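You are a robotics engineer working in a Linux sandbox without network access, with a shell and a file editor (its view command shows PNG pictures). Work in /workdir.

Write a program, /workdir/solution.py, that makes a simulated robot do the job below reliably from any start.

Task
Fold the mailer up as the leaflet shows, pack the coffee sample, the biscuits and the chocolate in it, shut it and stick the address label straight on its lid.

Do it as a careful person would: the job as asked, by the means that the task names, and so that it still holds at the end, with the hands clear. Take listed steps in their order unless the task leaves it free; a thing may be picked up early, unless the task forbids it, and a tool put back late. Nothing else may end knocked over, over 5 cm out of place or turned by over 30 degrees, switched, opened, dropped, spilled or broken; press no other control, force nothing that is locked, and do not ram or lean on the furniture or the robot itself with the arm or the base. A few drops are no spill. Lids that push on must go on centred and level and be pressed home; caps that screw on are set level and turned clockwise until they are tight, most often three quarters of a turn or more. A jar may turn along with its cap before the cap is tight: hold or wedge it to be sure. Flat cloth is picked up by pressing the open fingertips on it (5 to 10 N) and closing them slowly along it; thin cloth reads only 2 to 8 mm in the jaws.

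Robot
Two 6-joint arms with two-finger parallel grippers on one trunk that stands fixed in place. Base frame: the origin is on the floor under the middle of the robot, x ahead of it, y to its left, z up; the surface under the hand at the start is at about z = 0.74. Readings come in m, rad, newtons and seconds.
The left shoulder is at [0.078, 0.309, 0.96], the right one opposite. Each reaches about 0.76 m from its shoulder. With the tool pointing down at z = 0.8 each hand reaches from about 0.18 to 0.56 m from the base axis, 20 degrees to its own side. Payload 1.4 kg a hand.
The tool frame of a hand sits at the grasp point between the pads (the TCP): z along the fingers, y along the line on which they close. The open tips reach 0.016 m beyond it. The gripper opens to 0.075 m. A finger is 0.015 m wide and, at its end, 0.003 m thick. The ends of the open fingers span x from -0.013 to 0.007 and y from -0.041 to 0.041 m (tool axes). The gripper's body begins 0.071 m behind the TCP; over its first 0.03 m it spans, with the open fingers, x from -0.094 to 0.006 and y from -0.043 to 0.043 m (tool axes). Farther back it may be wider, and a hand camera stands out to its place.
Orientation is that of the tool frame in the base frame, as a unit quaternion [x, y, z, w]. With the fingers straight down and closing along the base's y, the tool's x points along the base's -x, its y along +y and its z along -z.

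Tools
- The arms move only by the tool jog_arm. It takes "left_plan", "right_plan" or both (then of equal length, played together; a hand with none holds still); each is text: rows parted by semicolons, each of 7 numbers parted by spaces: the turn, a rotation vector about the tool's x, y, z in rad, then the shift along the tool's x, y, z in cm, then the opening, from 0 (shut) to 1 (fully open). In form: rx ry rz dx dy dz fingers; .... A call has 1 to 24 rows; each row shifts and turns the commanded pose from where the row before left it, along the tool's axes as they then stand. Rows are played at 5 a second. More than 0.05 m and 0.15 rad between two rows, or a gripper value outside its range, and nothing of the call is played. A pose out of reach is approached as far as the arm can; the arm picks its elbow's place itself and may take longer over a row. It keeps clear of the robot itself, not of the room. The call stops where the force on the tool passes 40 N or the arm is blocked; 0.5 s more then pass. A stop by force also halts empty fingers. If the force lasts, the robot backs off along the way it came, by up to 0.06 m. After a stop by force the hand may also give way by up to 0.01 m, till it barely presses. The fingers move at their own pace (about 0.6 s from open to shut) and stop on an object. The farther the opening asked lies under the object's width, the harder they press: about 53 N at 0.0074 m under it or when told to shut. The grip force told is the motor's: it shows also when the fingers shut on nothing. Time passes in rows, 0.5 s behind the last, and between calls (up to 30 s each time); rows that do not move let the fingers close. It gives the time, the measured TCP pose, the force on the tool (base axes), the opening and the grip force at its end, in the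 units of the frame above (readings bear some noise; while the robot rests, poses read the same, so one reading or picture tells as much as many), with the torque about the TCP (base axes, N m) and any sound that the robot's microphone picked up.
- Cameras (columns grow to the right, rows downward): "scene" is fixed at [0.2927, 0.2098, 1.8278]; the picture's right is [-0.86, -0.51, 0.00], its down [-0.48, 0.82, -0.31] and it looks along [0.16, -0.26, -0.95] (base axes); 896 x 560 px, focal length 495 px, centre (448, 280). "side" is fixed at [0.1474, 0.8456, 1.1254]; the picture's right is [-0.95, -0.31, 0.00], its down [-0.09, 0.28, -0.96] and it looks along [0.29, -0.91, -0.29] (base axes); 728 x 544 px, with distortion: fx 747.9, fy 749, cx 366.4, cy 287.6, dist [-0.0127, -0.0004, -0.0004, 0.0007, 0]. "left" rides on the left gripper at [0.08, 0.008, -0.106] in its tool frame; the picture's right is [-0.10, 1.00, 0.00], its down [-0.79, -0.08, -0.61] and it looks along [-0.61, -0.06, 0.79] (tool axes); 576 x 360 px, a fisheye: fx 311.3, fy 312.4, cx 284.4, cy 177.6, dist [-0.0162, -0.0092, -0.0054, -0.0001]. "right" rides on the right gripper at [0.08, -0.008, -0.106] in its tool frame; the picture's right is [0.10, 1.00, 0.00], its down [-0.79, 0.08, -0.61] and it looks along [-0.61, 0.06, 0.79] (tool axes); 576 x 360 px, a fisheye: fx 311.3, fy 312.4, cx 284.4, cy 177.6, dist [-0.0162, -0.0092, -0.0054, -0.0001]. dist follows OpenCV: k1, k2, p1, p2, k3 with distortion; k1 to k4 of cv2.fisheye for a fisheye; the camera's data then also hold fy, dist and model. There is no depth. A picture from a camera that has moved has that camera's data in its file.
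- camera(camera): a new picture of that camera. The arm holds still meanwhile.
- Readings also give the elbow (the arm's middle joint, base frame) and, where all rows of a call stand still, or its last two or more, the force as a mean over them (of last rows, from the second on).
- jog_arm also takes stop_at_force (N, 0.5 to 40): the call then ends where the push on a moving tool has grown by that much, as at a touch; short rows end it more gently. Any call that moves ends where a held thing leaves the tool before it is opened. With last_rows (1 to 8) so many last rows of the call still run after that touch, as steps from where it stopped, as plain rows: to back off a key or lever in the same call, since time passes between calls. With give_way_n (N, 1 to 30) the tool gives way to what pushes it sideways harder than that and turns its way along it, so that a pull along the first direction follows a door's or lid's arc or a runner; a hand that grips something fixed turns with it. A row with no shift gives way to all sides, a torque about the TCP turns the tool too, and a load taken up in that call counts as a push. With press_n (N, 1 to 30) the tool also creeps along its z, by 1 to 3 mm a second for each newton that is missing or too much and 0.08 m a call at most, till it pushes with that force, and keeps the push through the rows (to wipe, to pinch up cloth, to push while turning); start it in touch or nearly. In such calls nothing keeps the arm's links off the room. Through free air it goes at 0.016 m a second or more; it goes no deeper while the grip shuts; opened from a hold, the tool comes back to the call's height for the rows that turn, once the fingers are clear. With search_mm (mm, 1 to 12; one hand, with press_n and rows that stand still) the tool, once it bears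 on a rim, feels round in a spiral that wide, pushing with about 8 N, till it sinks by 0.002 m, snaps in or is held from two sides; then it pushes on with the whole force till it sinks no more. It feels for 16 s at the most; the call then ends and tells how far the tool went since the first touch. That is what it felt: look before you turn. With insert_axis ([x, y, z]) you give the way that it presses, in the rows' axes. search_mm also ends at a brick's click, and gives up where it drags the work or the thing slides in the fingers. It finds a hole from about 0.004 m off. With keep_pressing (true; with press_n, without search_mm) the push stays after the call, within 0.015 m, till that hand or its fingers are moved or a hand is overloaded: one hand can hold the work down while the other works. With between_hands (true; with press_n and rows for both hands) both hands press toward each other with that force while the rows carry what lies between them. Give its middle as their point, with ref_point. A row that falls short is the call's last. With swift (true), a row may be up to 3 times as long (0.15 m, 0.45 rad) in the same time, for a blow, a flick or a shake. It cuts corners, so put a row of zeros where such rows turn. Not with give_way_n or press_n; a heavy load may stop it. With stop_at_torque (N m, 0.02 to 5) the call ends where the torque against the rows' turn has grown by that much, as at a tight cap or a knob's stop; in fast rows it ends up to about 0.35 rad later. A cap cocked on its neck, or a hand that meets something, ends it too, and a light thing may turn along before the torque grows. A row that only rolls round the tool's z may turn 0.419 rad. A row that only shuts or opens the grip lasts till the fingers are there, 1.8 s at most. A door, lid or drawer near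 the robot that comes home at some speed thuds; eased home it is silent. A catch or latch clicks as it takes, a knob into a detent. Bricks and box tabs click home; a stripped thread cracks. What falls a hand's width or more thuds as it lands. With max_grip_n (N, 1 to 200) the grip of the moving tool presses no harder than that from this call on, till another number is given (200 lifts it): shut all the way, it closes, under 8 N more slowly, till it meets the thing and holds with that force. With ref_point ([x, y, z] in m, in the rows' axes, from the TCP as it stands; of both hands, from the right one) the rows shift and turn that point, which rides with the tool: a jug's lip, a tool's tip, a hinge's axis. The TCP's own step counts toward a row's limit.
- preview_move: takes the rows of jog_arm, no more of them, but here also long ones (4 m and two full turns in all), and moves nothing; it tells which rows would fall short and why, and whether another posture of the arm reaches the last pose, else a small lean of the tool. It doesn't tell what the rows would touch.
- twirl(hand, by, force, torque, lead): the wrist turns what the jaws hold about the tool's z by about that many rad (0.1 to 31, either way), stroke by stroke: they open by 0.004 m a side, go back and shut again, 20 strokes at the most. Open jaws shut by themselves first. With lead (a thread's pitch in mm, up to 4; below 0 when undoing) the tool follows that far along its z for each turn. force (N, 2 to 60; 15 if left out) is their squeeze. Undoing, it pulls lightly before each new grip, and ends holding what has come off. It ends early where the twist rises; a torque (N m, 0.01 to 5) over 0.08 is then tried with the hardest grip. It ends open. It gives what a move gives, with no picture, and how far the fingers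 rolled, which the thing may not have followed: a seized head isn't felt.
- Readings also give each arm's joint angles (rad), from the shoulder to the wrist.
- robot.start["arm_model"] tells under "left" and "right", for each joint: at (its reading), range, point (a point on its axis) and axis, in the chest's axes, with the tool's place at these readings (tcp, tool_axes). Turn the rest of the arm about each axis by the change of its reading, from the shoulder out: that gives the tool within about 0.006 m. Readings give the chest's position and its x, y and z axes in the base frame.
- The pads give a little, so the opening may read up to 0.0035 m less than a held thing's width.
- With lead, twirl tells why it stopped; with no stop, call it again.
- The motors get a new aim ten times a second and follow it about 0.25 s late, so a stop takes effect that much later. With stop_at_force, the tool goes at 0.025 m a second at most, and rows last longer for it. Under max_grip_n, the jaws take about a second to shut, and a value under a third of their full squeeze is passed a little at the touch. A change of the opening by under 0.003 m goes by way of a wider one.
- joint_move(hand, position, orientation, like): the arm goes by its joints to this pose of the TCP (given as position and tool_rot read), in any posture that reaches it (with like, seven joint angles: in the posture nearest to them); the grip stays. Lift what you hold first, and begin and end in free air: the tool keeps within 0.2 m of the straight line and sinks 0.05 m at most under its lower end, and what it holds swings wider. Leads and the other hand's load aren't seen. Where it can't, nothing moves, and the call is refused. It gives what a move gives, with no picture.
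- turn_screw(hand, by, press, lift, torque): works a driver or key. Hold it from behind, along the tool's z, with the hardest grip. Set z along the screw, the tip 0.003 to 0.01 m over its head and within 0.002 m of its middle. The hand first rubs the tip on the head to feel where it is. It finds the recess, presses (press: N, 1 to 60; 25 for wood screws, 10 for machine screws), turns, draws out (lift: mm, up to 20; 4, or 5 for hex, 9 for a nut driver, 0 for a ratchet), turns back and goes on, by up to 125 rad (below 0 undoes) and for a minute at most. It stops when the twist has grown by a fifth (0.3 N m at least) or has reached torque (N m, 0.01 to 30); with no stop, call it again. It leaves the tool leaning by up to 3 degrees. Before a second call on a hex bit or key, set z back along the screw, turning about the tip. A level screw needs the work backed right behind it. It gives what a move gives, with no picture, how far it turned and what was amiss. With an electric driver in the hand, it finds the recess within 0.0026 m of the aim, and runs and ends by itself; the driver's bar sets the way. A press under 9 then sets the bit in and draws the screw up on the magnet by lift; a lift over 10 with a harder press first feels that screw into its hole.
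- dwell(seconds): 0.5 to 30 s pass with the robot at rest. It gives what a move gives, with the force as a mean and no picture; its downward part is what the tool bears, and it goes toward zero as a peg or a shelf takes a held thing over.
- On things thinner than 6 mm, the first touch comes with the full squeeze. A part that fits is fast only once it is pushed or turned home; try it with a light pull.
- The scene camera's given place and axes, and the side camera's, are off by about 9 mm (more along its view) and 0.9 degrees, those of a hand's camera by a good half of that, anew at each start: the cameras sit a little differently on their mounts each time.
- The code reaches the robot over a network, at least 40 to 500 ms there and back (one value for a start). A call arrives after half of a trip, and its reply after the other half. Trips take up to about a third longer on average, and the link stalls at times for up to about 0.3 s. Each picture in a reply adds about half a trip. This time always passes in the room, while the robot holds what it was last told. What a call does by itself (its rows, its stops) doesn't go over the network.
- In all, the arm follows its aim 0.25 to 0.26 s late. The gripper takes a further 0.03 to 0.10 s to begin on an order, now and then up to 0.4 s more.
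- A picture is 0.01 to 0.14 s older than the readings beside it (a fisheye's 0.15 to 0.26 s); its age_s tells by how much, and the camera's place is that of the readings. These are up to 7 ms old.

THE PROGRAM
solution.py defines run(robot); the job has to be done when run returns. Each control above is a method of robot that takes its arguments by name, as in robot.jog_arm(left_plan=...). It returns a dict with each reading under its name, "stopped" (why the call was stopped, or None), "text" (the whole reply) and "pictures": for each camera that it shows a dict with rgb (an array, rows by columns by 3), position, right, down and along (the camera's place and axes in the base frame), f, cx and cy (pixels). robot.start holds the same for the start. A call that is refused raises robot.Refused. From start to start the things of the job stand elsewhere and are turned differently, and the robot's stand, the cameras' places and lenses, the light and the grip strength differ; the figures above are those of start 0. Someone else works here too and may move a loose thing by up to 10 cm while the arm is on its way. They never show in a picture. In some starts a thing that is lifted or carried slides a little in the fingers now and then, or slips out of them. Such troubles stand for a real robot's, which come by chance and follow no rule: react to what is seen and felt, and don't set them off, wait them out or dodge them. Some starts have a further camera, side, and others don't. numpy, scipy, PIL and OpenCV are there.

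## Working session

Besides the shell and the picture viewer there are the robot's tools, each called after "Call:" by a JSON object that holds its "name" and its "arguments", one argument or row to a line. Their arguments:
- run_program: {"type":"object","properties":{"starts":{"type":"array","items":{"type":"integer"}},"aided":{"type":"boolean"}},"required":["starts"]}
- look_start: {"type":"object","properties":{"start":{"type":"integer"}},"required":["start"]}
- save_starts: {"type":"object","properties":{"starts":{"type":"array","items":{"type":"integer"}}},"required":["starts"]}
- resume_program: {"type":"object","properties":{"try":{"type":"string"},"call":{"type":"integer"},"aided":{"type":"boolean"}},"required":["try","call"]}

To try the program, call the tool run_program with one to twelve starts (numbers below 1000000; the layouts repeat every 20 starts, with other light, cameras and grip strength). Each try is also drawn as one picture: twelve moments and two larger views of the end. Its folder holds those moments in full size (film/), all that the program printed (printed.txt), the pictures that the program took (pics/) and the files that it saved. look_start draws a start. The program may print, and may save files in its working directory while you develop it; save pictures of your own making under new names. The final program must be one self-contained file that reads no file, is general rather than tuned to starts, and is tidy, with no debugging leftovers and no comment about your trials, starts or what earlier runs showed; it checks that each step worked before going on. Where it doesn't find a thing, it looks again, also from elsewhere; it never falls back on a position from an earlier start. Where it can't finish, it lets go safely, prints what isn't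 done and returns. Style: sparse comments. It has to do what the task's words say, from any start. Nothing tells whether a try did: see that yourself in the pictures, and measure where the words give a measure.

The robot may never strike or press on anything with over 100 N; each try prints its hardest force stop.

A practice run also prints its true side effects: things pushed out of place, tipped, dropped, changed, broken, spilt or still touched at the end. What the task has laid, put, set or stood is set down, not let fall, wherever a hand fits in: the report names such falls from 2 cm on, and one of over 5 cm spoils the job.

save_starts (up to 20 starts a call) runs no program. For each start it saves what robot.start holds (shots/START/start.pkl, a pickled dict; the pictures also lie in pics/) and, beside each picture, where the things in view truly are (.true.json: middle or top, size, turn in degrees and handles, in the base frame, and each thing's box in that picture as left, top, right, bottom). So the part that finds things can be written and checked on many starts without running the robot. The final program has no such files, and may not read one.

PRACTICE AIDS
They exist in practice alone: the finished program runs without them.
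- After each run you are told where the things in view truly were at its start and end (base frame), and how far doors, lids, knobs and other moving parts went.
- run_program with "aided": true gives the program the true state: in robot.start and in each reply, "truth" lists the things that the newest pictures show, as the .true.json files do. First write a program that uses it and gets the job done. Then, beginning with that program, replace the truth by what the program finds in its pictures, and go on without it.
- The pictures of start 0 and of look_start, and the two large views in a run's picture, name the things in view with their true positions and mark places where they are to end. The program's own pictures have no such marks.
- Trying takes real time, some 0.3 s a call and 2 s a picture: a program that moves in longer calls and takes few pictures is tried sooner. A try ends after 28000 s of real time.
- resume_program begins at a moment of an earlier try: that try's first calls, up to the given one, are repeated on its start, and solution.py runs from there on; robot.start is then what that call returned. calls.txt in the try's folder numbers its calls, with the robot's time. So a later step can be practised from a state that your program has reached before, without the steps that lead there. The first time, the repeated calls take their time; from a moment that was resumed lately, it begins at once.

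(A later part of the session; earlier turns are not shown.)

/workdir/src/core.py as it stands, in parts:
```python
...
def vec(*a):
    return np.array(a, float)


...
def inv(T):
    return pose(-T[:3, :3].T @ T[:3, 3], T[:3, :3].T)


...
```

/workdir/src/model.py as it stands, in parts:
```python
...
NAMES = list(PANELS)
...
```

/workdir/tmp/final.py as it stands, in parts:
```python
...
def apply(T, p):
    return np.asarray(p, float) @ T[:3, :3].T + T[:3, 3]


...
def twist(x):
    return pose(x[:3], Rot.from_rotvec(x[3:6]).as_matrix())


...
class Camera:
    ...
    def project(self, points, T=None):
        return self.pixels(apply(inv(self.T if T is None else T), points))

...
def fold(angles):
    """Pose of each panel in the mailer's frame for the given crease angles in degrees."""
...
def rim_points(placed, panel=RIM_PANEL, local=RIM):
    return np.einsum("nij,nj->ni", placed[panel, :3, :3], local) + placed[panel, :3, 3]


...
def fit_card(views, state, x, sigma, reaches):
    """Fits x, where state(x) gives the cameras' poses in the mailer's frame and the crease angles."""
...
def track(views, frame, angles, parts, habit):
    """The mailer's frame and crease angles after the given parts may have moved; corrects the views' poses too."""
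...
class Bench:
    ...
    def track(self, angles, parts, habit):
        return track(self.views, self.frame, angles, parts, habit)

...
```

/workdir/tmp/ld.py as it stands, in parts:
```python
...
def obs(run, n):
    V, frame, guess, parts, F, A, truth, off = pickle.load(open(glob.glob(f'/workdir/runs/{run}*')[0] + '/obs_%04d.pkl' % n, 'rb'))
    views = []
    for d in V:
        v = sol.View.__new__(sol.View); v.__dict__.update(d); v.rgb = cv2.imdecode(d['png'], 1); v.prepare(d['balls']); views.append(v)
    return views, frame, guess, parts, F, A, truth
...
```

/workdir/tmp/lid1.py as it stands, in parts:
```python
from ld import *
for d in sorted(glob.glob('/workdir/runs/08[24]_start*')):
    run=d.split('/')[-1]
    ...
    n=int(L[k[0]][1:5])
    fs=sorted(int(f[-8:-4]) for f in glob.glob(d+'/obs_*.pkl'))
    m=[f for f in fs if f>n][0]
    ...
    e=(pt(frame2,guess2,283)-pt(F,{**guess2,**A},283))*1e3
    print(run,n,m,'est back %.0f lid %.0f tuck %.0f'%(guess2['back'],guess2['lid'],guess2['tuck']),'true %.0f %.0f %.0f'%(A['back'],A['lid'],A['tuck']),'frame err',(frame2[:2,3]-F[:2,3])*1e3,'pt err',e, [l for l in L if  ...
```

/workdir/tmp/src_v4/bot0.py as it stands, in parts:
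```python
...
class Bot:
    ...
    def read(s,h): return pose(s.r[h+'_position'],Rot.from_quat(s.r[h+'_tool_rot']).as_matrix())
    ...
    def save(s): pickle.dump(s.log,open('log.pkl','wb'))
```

```bash
cd /workdir; for d in runs/06[4-9]_start17 runs/07[0-4]_start17; do echo == $d; cat $d/dbg.txt | grep -v "^  \|Traceback" | cut -c1-170 | tail -16; done | head -120; cat runs/080_start37/dbg.txt | sed -n '/bend_tuck/,$p' | head -8 | cut -c1-200; cat src/core.py | sed -n '60,200p'
```

```text
== runs/064_start17
[453]   plan right lack 0.0  choice 0
[469]   pinched 0.002
[471]   plan left lack 1.6 tuck choice 0
[485]   wing pinched 0.003
[490] wing [0.348, -0.046, 0.743] 0.000 1 back=84 Lbackear=90 Linner=99 Louter=90 Ltop=81 Lwing=172 Rtop=81
[498]   plan right lack 0.0  choice 0
[512]   wing pinched 0.002
[517] wing [0.35, -0.044, 0.744] 2.000 2 Lbackear=90 Linner=99 Ltop=81 Lwing=172 lid=2 Rbackear=90 Rinner=99 Router=90 Rtop=81 Rwing=172
[517] CHECKPOINT wings
[526] left [0.351, -0.043, 0.743] 2.000 2 back=83 Ltop=80 Lwing=104 lid=2 Rbackear=90 Rinner=99 Router=90 Rtop=81 Rwing=172
[526]   plan left lack 0.0  choice 1
[538] STOPPED stopped in row 15 (right hand): the held thing left the tool; the commanded pose is now the measured one
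[546] tuck [0.296, -0.059, 0.741] 22.000 0 back=83 Lwing=103 Rbackear=90 Rfrontear=90 Rinner=99 Router=90 Rtop=81 Rwing=103 tuck=5
[557] tuck [0.296, -0.059, 0.741] 22.000 0 back=83 Lbackear=90 Linner=99 Ltop=80 Lwing=103 Rbackear=90 Rtop=81 Rwing=103 tuck=5
[557] CHECKPOINT tuck
== runs/065_start17
[627] CHECKPOINT packed
[627]   plan right lack 0.0  choice 0
[649]   pinched 0.002
[651]   plan left lack 1.6 tuck choice 0
[665]   wing pinched 0.004
[675]   plan right lack 0.0  choice 0
[675]    way 3 0
[687] STOPPED stopped in row 19 (right hand): the held thing left the tool; the commanded pose is now the measured one
[691]   wing pinched 0.004
[710] wings [0.354, -0.04, 0.741] -2.000 0 back=83 Lbackear=90 Lfrontear=90 Linner=99 Louter=90 Ltop=80 Lwing=103 Rwing=103
[710] CHECKPOINT wings
[710]   plan left lack 0.0  choice 1
[710]    way 3 0
[720]   pinched 0.002 {'lid': np.float64(-8.1), 'tuck': np.float64(95.0)}
[732] tuck [0.354, -0.041, 0.741] -2.000 0 back=83 Lbackear=90 Lfrontear=90 Linner=99 Louter=90 Ltop=80 Lwing=103 Rwing=103 tuck=47
[732] CHECKPOINT tuck
== runs/066_start17
[732]   plan left lack 66.2 reach choice 2
sol.Failed: the left hand has no room (reach)

== runs/067_start17
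[748] 0 [-1.1, 45.8, 83.3, None] [0.379, -0.043, 0.741] -101.0 t0 l tip [ 84.1  -3.4 188.3] miss [ -5.2   0.7 -34.8] F [ 9.4 -4.7  2.4] w 58.2
[752] 1 [4.4, 45.5, 83.3, None] [0.352, -0.043, 0.741] -101.0 t0 l tip [ 45.1  -5.1 178. ] miss [  2.5  -0.6 -28.3] F [ 6.  -2.6  1.2] w 58.3
[756] 2 [6.7, 46.5, 83.3, None] [0.324, -0.043, 0.741] -98.0 t0 l tip [ 11.4  -3.  156.3] miss [  2.2   2.  -24.5] F [ 5.7 -2.9  1.4] w 58.3
[760] 3 [11.5, 60.6, 83.4, None] [0.319, -0.047, 0.741] -95.0 t0 l tip [  0.2  -5.  136.6] miss [ 13.5   0.4 -10.6] F [ 3.  -1.1  5.9] w 58.1
[764] 4 [15.3, 78.8, 83.4, None] [0.317, -0.052, 0.741] -92.0 t0 l tip [ -2.5  -4.1 115.7] miss [14.6  1.5 -5. ] F [1.  2.  9.1] w 58.8
[768] 5 [17.4, 91.9, 83.4, None] [0.317, -0.057, 0.741] -90.0 t0 l tip [  5.7  -4.4 108. ] miss [19.9  1.4  4.6] F [ 1.2  2.2 11.8] w 59.0
[772] 6 [24.1, 94.5, 83.4, None] [0.317, -0.057, 0.741] -90.0 t0 l tip [  2.7  -3.6 102.8] miss [20.2  2.2 12. ] F [-1.   2.  10.3] w 59.2
[776] 7 [26.0, 93.1, 83.4, 84.6] [0.317, -0.057, 0.742] -90.0 t0 l tip [-9.8 -2.4 95.4] miss [14.7  3.3  8.2] F [-4.5  2.9 13. ] w 66.6
[780] 8 [16.9, 92.7, 83.4, None] [0.317, -0.057, 0.742] -90.0 t0 l tip [-10.5  -3.4 101.1] miss [26.3  2.4 11.3] F [-5.2  5.4 12.9] w 74.9
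[784] 9 [16.5, 92.6, 83.4, None] [0.317, -0.057, 0.743] -90.0 t2 l tip [ -9.   -4.8 102.6] miss [35.9  1.  18.2] F [-1.9  3.6 16.1] w 74.9
[788] 10 [38.6, 91.9, 83.3, 84.6] [0.321, -0.057, 0.761] -90.0 t19 l tip [ 2.9 -4.9 96. ] miss [50.8  0.9 22.2] F [ 1.5  3.2 19.5] w 74.9
[792] 11 [19.1, 81.6, 83.3, None] [0.306, -0.055, 0.741] -93.0 t0 l tip [-25.6  -6.3 107. ] miss [22.3 -0.5 -5.3] F [2.6 0.5 3.8] w 74.9
[796] shut [0.306, -0.055, 0.741] -3.000 0 back=83 front=85 Lbackear=90 Linner=99 Louter=90 Ltop=80 Lwing=103 lid=19 Rtop=81 Rwing=103 tuck=82
[796]    way 4 470
[800] shut [0.294, -0.052, 0.741] -2.000 0 Rbackear=90 Rfrontear=90 Rinner=99 Router=90 Rtop=81 Rwing=103 tuck=51
[800] CHECKPOINT shut
== runs/068_start17
[734]    way 3 11
[748] 0 [1.6, 44.0, 83.3, None] [0.355, -0.041, 0.741] -90.0 t0 l tip [ 90.   -4.5 218.1] miss [ 0.7 -0.5 -4.9] F [ 8.1 -2.1  2.3] w 58.2
[752] 1 [11.9, 61.2, 83.3, None] [0.355, -0.041, 0.741] -90.0 t0 l tip [ 48.   -7.4 209.1] miss [ 5.4 -3.   2.8] F [ 6.  -2.5  2.9] w 58.2
[756] 2 [25.4, 71.6, 83.4, 84.6] [0.355, -0.041, 0.741] -90.0 t0 l tip [ 13.9  -8.3 184.5] miss [ 4.7 -3.4  3.7] F [ 5.7 -3.5  2.2] w 58.2
[760] 3 [43.4, 75.5, 83.4, 84.6] [0.355, -0.041, 0.741] -90.0 t0 l tip [-13.2  -9.1 152. ] miss [ 0.1 -3.7  4.8] F [ 3.6 -3.8  3.9] w 58.4
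[764] 4 [59.1, 75.9, None, 84.6] [0.366, -0.042, 0.741] -90.0 t0 l tip [-15.7  -9.9 123.8] miss [ 1.3 -4.3  3.1] F [-3.7  3.8  3.4] w 58.7
[768] 5 [70.5, 68.4, None, 84.6] [0.383, -0.041, 0.741] -90.0 t0 l tip [-10.   -8.5 105.1] miss [ 4.2 -2.8  1.8] F [ 2.2 -3.2  3.4] w 58.7
[772] 6 [77.2, 66.6, None, 84.6] [0.385, -0.041, 0.741] -90.0 t0 l tip [-11.5  -7.9  93.1] miss [ 6.  -2.2  2.3] F [ 1.4 -3.5  1.3] w 58.3
[776] 7 [82.1, 47.2, None, 84.6] [0.384, -0.04, 0.741] -90.0 t0 l tip [-22.   -6.2  86.9] miss [ 2.5 -0.4 -0.3] F [-3.   4.6  0.3] w 66.4
[780] 8 [86.2, 45.8, None, 84.6] [0.38, -0.039, 0.741] -91.0 t0 l tip [-31.9  -5.7  87.7] miss [ 4.8  0.1 -2. ] F [-4.7  4.5  0.9] w 74.9
[784] 9 [89.2, 39.8, None, 84.6] [0.379, -0.039, 0.741] -91.0 t0 l tip [-35.4  -6.6  84.6] miss [ 9.5 -0.9  0.3] F [-2.7  5.2  2. ] w 74.9
[788] 10 [93.7, 15.3, None, 84.6] [0.379, -0.039, 0.741] -91.0 t0 l tip [-37.2  -7.   76.8] miss [10.7 -1.3  2.9] F [0.1 1.7 8.4] w 74.9
[792] 11 [75.3, 31.2, None, 84.6] [0.373, -0.036, 0.741] -92.0 t0 l tip [-43.3  -2.9 109.3] miss [ 4.6  2.9 -3. ] F [ 1.1  0.9 -1.8] w 74.9
[796] shut [0.373, -0.036, 0.741] -2.000 0 front=85 Lfrontear=90 Ltop=80 Lwing=103 lid=75 Rfrontear=90 Rinner=99 Rtop=81 Rwing=103 tuck=31
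[800] shut [0.375, -0.033, 0.741] -5.000 0 Ltop=80 lid=57 Rfrontear=90 Rinner=99 Router=90 Rtop=81 Rwing=103 tuck=40
[800] CHECKPOINT shut
== runs/069_start17
[732] REPLAY OFFSET left [ -3.8  -0.6 -21.7]
[732] REPLAY OFFSET right [ 8.3  1.2 -5.2]
[734]   plan left lack 0.0  choice 2
[734]   plan right lack 0.0  choice 0
[734]    way 3 11
[762] 0 [57.2, 81.8, 83.4, 84.6] [0.354, -0.041, 0.741] -90.0 t0 l tip [-21.9  -8.1 122.1] miss [-4.8 -2.4  1.4] F [-1.2 -0.3  4. ] w 58.4
[766] 1 [68.0, 93.3, 83.4, 84.6] [0.355, -0.041, 0.741] -90.0 t0 l tip [-19.2  -7.7 100.9] miss [-5.  -1.9 -2.5] F [ 0.2 -1.8  4. ] w 58.4
[770] 2 [74.5, 94.2, 83.4, 84.6] [0.355, -0.041, 0.741] -90.0 t0 l tip [-20.7  -7.9  90.4] miss [-3.2 -2.1 -0.4] F [-0.2 -3.4  1.1] w 58.4
[774] 3 [74.9, 92.1, 83.4, 84.6] [0.356, -0.041, 0.741] -90.0 t0 l tip [-22.8  -4.6  87.9] miss [1.7 1.2 0.6] F [-5.7  5.7  2.7] w 66.5
[778] 4 [75.7, 92.0, 83.4, 84.6] [0.355, -0.041, 0.741] -91.0 t0 l tip [-27.3  -5.8  92.1] miss [ 9.5 -0.   2.3] F [-2.8  3.9  2.4] w 75.1
[782] 5 [81.6, 90.6, 83.4, 84.6] [0.355, -0.041, 0.741] -91.0 t0 l tip [-30.5  -6.4  88.7] miss [14.5 -0.6  4.3] F [-0.4  1.   3.2] w 75.1
[786] 6 [98.9, 79.9, 83.4, 84.5] [0.353, -0.04, 0.741] -91.0 t0 l tip [-36.4  -5.8  70.1] miss [11.5 -0.  -3.8] F [ 1.9 -0.8  5.7] w 75.1
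[794] shut [0.353, -0.04, 0.741] -1.000 0 back=83 front=84 Lbackear=90 Ltop=80 Lwing=103 lid=99 Rinner=99 Rtop=81 Rwing=103 tuck=80
[798] shut [0.353, -0.04, 0.741] -1.000 0 back=83 Lbackear=90 Linner=99 Ltop=80 Lwing=103 lid=99 Rinner=99 Router=90 Rtop=81 Rwing=103
[798] CHECKPOINT shut
== runs/070_start17
[814]    way 3 0
[819]    way 4 63
[834] {'name': 'address label', 'centre': [0.436, -0.362, 0.815], 'size': [0.06, 0.085, 0.0], 'yaw': -101.0, 'tilt': 0, 'foot_top_z': [0.814, 0.816]} {'name': 'label feed
[834] CHECKPOINT shut
== runs/071_start17
[812] down {'name': 'address label', 'centre': [0.436, -0.362, 0.815], 'size': [0.06, 0.085, 0.0], 'yaw': -101.0, 'tilt': 0, 'foot_top_z': [0.814, 0.816]} w 74.3 0.100
[816] 62 {'name': 'address label', 'centre': [0.436, -0.362, 0.815], 'size': [0.06, 0.085, 0.0], 'yaw': -101.0, 'tilt': 0, 'foot_top_z': [0.814, 0.816]} w 61.3 0.000
[820] 55 {'name': 'address label', 'centre': [0.436, -0.362, 0.815], 'size': [0.06, 0.085, 0.0], 'yaw': -101.0, 'tilt': 0, 'foot_top_z': [0.814, 0.816]} w 60.0 5.900
[822] STOPPED stopped in row 3 (right hand): the held thing left the tool; the commanded pose is now the measured one
[826] up {'name': 'address label', 'centre': [0.436, -0.364, 0.821], 'size': [0.06, 0.085, 0.0], 'yaw': -101.0, 'tilt': 0, 'foot_top_z': [0.814, 0.828]} w 55.1 0.100
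[830] up {'name': 'address label', 'centre': [0.436, -0.362, 0.815], 'size': [0.06, 0.085, 0.0], 'yaw': -101.0, 'tilt': 0, 'foot_top_z': [0.814, 0.816]} w 55.1 0.100
[834] up {'name': 'address label', 'centre': [0.436, -0.362, 0.815], 'size': [0.06, 0.085, 0.0], 'yaw': -101.0, 'tilt': 0, 'foot_top_z': [0.814, 0.816]} w 55.1 0.100
== runs/072_start17
[800]   plan right lack 0.0  choice 0
[800]   plan right lack 0.0  choice 0
[800]   grasp (52, -15, 90)
[800]    way 3 1
[822] open {'name': 'address label', 'centre': [0.436, -0.362, 0.815], 'size': [0.06, 0.085, 0.0], 'yaw': -101.0, 'tilt': 0, 'foot_top_z': [0.815, 0.816]} w 22.0 0.000
[826] shut {'name': 'address label', 'centre': [0.448, -0.364, 0.826], 'size': [0.06, 0.085, 0.0], 'yaw': -106.0, 'tilt': 7, 'foot_top_z': [0.815, 0.836]} w 0.5 54.100
[830] up {'name': 'address label', 'centre': [0.442, -0.365, 0.829], 'size': [0.06, 0.085, 0.0], 'yaw': -107.0, 'tilt': 12, 'foot_top_z': [0.815, 0.842]} w 0.5 53.100
[834] up {'name': 'address label', 'centre': [0.446, -0.364, 0.836], 'size': [0.06, 0.085, 0.0], 'yaw': -107.0, 'tilt': 26, 'foot_top_z': [0.815, 0.857]} w 0.5 54.400
[838] up {'name': 'address label', 'centre': [0.452, -0.364, 0.845], 'size': [0.06, 0.085, 0.0], 'yaw': -107.0, 'tilt': 39, 'foot_top_z': [0.815, 0.874]} w 0.5 53.600
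[842] up {'name': 'address label', 'centre': [0.455, -0.363, 0.876], 'size': [0.06, 0.085, 0.0], 'yaw': -107.0, 'tilt': 42, 'foot_top_z': [0.845, 0.907]} w 0.5 53.900
[854] over {'name': 'address label', 'centre': [0.363, -0.037, 0.881], 'size': [0.06, 0.085, 0.0], 'yaw': -97.0, 'tilt': 41, 'foot_top_z': [0.85, 0.911]} w 0.5 54.300
[854] CHECKPOINT label
[866] down {'name': 'address label', 'centre': [0.369, -0.04, 0.839], 'size': [0.06, 0.085, 0.0], 'yaw': -97.0, 'tilt': 34, 'foot_top_z': [0.813, 0.865]} w 0.5 54.100
[878] down {'name': 'address label', 'centre': [0.362, -0.039, 0.824], 'size': [0.06, 0.085, 0.0], 'yaw': -97.0, 'tilt': 11, 'foot_top_z': [0.812, 0.837]} w 0.5 54.100
[890] down {'name': 'address label', 'centre': [0.362, -0.042, 0.821], 'size': [0.06, 0.085, 0.0], 'yaw': -97.0, 'tilt': 7, 'foot_top_z': [0.81, 0.831]} w 0.5 53.400
[890] CHECKPOINT laid
== runs/073_start17
[910] opened ([0.36, -0.044, 0.818], -8.0, 2, [0.81, 0.825], [0.06, 0.085, 0.0]) [0.354, -0.044, 0.741] -87.000
[914] back ([0.36, -0.044, 0.816], -8.0, 2, [0.81, 0.821], [0.06, 0.085, 0.0]) [0.354, -0.044, 0.741] -87.000
[1069]  chose bend_tuck 0 left lack 0.0
[1081]  see (0.341 -0.037 -1) err [2.4 0.1] -0.8 291/331 Lbear=97/90 
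[1099]   gripped left 2.10
[1108] CHECKPOINT bend_tuck_left t=1528 real=2803 pics=185 {'prev': 550, 'jog_': 1404, 'came': 421, 'dwel': 25} cpu 380
[1111]  see (0.340 -0.039 -1) err [ 0.1 -0.8] 0.0 522/640 lid=-4/-2 tuck=47/47 Lbear=97/90 
[1111]  chose shut_lid 0 left lack 0.0
[1122]  see (0.342 -0.039 -2) err [ 1.7 -1.2] -0.8 121/167 Rtop=80/85 Lbear=97/90 Rbear=98/90 
[1149]  see (0.327 -0.030 -2) err [-1.1  0.8] -0.0 306/330 lid=70/70 tuck=17/50 back=84/84 Rtop=80/85 Rbear=98/90 
    w = rotvec(A[:3, :3].T @ B[:3, :3])
    return pose(A[:3, 3] + s * (B[:3, 3] - A[:3, 3]), A[:3, :3] @ Rot.from_rotvec(s * w).as_matrix())


def gap(A, B):
    return np.linalg.norm(A[:3, 3] - B[:3, 3]), np.linalg.norm(rotvec(A[:3, :3].T @ B[:3, :3]))


def distance(A, B):
    """How far apart two frames put things near them."""
    return np.dot(gap(A, B), (1, 0.12))


def wrap(deg, period=360.0):
    return (deg + period / 2) % period - period / 2


class Chain:
    """Kinematics of one arm; the dummy third joint is left out."""

    def __init__(self, model, chest):
        keep = [0, 1, 3, 4, 5, 6]
        self.q0 = np.array(model["at"])[keep]
        self.lo, self.hi = np.array(model["range"])[keep].T
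        self.point = np.array(model["point"])[keep] + chest
        self.axis = np.array([unit(model["axis"][k]) for k in keep])
        self.T0 = pose(np.array(model["tcp"]) + chest, Rot.from_matrix(np.array(model["tool_axes"]).T).as_matrix())

    def frames(self, q):
        Rs = Rot.from_rotvec(self.axis * (q - self.q0)[:, None]).as_matrix()
        T, points, axes = np.eye(4), [], []
        for R, p, a in zip(Rs, self.point, self.axis):
            points.append(T[:3, :3] @ p + T[:3, 3])
            axes.append(T[:3, :3] @ a)
            T = T @ pose(p - R @ p, R)
        return T @ self.T0, np.array(points), np.array(axes)

    def fk(self, q):
        q = np.asarray(q)
        T = self.T0
        for k in range(5, -1, -1):
            R = Rot.from_rotvec(np.outer(q[..., k] - self.q0[k], self.axis[k])).as_matrix()
            T = pose(self.point[k] - R @ self.point[k], R) @ T
        return T.reshape(*q.shape[:-1], 4, 4)

    def solve(self, goal):
        """For tool poses: joint angles (elbow up), their margin to the limits, and points along the arm."""
        R = goal[..., :3, :3]
        x, z = R[..., 0], R[..., 2]
        root = vec(*self.point[0, :2], self.point[1, 2])
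        w = goal[..., :3, 3] - R @ vec(0.044, 0, 0.1665) - root
        yaw = np.arctan2(w[..., 1], w[..., 0])
        out = np.stack([np.cos(yaw), np.sin(yaw), 0 * yaw], -1)
        across = np.cross(UP, out)
        pitch = np.arctan2(-z[..., 2], dot(z, out))
        link = out * np.cos(pitch)[..., None] - UP * np.sin(pitch)[..., None]
        fore_end = w - 0.074 * link
        r, h = dot(fore_end, out) - 0.02, fore_end[..., 2]
        upper, fore, span = 0.264, 0.2522, np.hypot(r, h)
        bend = np.arccos(np.clip((span ** 2 - upper ** 2 - fore ** 2) / (2 * upper * fore), -1, 1))
        q2 = np.arctan2(r, h) - np.arctan2(fore * np.sin(bend), upper + fore * np.cos(bend))
        q3 = bend + 0.24
        front = np.cross(across, link)
        roll = np.arctan2(dot(np.cross(front, x), z), dot(front, x))
        side = self.axis[0, 2]
        swing = np.pi / 2 - side * np.arcsin(np.clip(dot(z, across), -1, 1))
        q = np.stack([side * yaw, q2, q3, pitch + np.pi / 2 - q2 - q3, swing, side * roll], -1)
        margin = np.minimum(np.minimum(q - self.lo, self.hi - q).min(-1), (upper + fore - 0.008 - span) * 10)
        elbow = out * (0.02 + upper * np.sin(q2))[..., None] + UP * (upper * np.cos(q2))[..., None]
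        limb = [elbow + s * (fore_end - elbow) for s in np.linspace(0, 1, 6)]
        limb += [w, w - 0.06 * front, fore_end - 0.045 * front + 0.02 * link, 0.7 * elbow, 0.4 * elbow]
        return q, margin, root + np.stack(limb, -2)

    def ik(self, goal):
        return self.solve(goal)[:2]


class Camera:
    def __init__(self, pic):
        self.rgb = pic.get("rgb")
        R = np.array([pic["right"], pic["down"], pic["along"]], float).T
        self.T = pose(pic["position"], Rot.from_matrix(R).as_matrix())
        self.f = vec(pic["f"], pic.get("fy", pic["f"]))
        self.c = vec(pic["cx"], pic["cy"])
        self.model = pic.get("model")
        self.dist = np.array(pic.get("dist", np.zeros(5)), float)

    def pixels(self, local):
        x = local[..., :2]
        if self.model == "fisheye":
            r = np.linalg.norm(x, axis=-1) + 1e-12
            t = np.arctan2(r, local[..., 2])
            k, t2 = self.dist, np.minimum(t * t, 2.0)
            x = x * (t * (1 + t2 * (k[0] + t2 * (k[1] + t2 * (k[2] + t2 * k[3])))) / r)[..., None]
        else:
            x = x / np.maximum(local[..., 2:], 1e-6)
            r2 = np.minimum((x * x).sum(-1, keepdims=True), 2.0)
            x = x * (1 + r2 * (self.dist[0] + r2 * self.dist[1]))
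        return x * self.f + self.c

    def project(self, points, T=None):
        return self.pixels(apply(inv(self.T if T is None else T), points))

    def rays(self, px):
        x = (np.asarray(px, float) - self.c) / self.f
        r = np.linalg.norm(x, axis=-1, keepdims=True) + 1e-12
        t, k = r.copy(), self.dist
        for _ in range(8):
            t2 = t * t
            t = r / (1 + t2 * (k[0] + t2 * (k[1] + (t2 * (k[2] + t2 * k[3]) if self.model == "fisheye" else 0))))
        if self.model != "fisheye":
            t = np.arctan(t)
        return np.concatenate([x / r * np.sin(t), np.cos(t)], -1)
```

```bash
cd /workdir; cat > tmp/lid2.py <<'E'
from ld import *
from PIL import Image, ImageDraw
ims=[]
for d in sorted(glob.glob('/workdir/runs/08[24]_start*')):
    run=d.split('/')[-1]
    L=open(d+'/dbg.txt').read().split('\n')
    k=[i for i,l in enumerate(L) if 'chose shut_lid' in l]
    if not k: continue
    n=int(L[k[0]][1:5])
    fs=sorted(int(f[-8:-4]) for f in glob.glob(d+'/obs_*.pkl'))
    m=[f for f in fs if f>n][0]
    views,frame,guess,parts,F,A,truth=obs(run,m)
    v=views[1]
    fr,an,ag,se=track(views,frame,guess,[],0) if 0 else (frame,guess,0,0)
    T0=v.T.copy()
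    def state(x): return [inv(frame)@T0@twist(x)], guess
    x,_,ag,se=fit_card([v],state,np.zeros(6),[0.006]*3+[0.01]*3,(14,8,5,3))
    pt=apply(frame@fold(guess)[NAMES.index('tuck')],vec(283,0,0)/1000)
    # where the hand's point truly is relative to the card
    e=frame[:3,:3].T@(apply(T0@twist(x)@inv(T0),pt)-pt)*1e3
    print(run,m,'hand rel err',e,ag,se,[l[20:60] for l in L if 'probe bent' in l][:1])
    im=Image.fromarray(v.rgb.copy()); dr=ImageDraw.Draw(im)
    P=rim_points(fold(guess)); px=v.project(apply(frame,P),T0)
    for p in px: dr.point(tuple(p),fill=(0,255,0))
    dr.text((5,5),run,fill=(255,255,0)); ims.append(im.crop((100,0,420,240)).resize((480,360))); ImageDraw.Draw(ims[-1]).text((5,5),run,fill=(255,255,0))
W=Image.new('RGB',(480*4,360*4))
for k,im in enumerate(ims): W.paste(im,(k%4*480,k//4*360))
W.save('m.png')
E
cd tmp; python3 lid2.py
```

```text
082_start21 1051 hand rel err [ 0.8  1.  -4.4] 67 76 [' [ 1.9 -1.6] lid=58 tuck=100 Lwing=96 Rw']
082_start23 1064 hand rel err [-0.7 -1.3 -3.9] 61 70 [' [ 2.3 -0.8] lid=57 tuck=103 Lwing=98 Rw']
082_start24 1178 hand rel err [-3.1  1.  -0.6] 31 59 [' [2.5 0.2] lid=64 tuck=91 Lwing=101 Rwin']
082_start26 1127 hand rel err [ 1.   1.4 -4. ] 65 73 [' [ 2.4 -0.4] lid=57 tuck=106 Lwing=94 Rw']
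082_start27 1080 hand rel err [ 0.1  0.7 -3.5] 56 69 [' [ 0.1 -0.4] lid=58 tuck=106 Lwing=95 Rw']
082_start29 1198 hand rel err [-3.4 -0.5 -2.9] 61 67 [' [-0.9 -3.1] lid=55 tuck=106 Lwing=96 Rw']
082_start38 1329 hand rel err [ 1.6 -6.2 -4.6] 31 49 [' [ 1.8 -0.4] lid=57 tuck=105 Lwing=98 Rw']
084_start25 1172 hand rel err [ 0.9 -2.1 -4.2] 59 77 []
084_start30 1099 hand rel err [ 1.5  3.4 -1.4] 70 79 []
084_start31 1315 hand rel err [-2.9 -0.5 -5.7] 18 46 []
084_start32 1105 hand rel err [-1.1  2.9 -0.9] 55 59 []
084_start35 1194 hand rel err [ 2.5  2.8 -2.5] 65 69 []
084_start36 1109 hand rel err [-1.1  0.4 -2.1] 49 57 []
084_start38 1348 hand rel err [-0.1  1.1 -4.4] 36 55 []
084_start39 1158 hand rel err [-1.5 -0.  -5. ] 53 54 []
```

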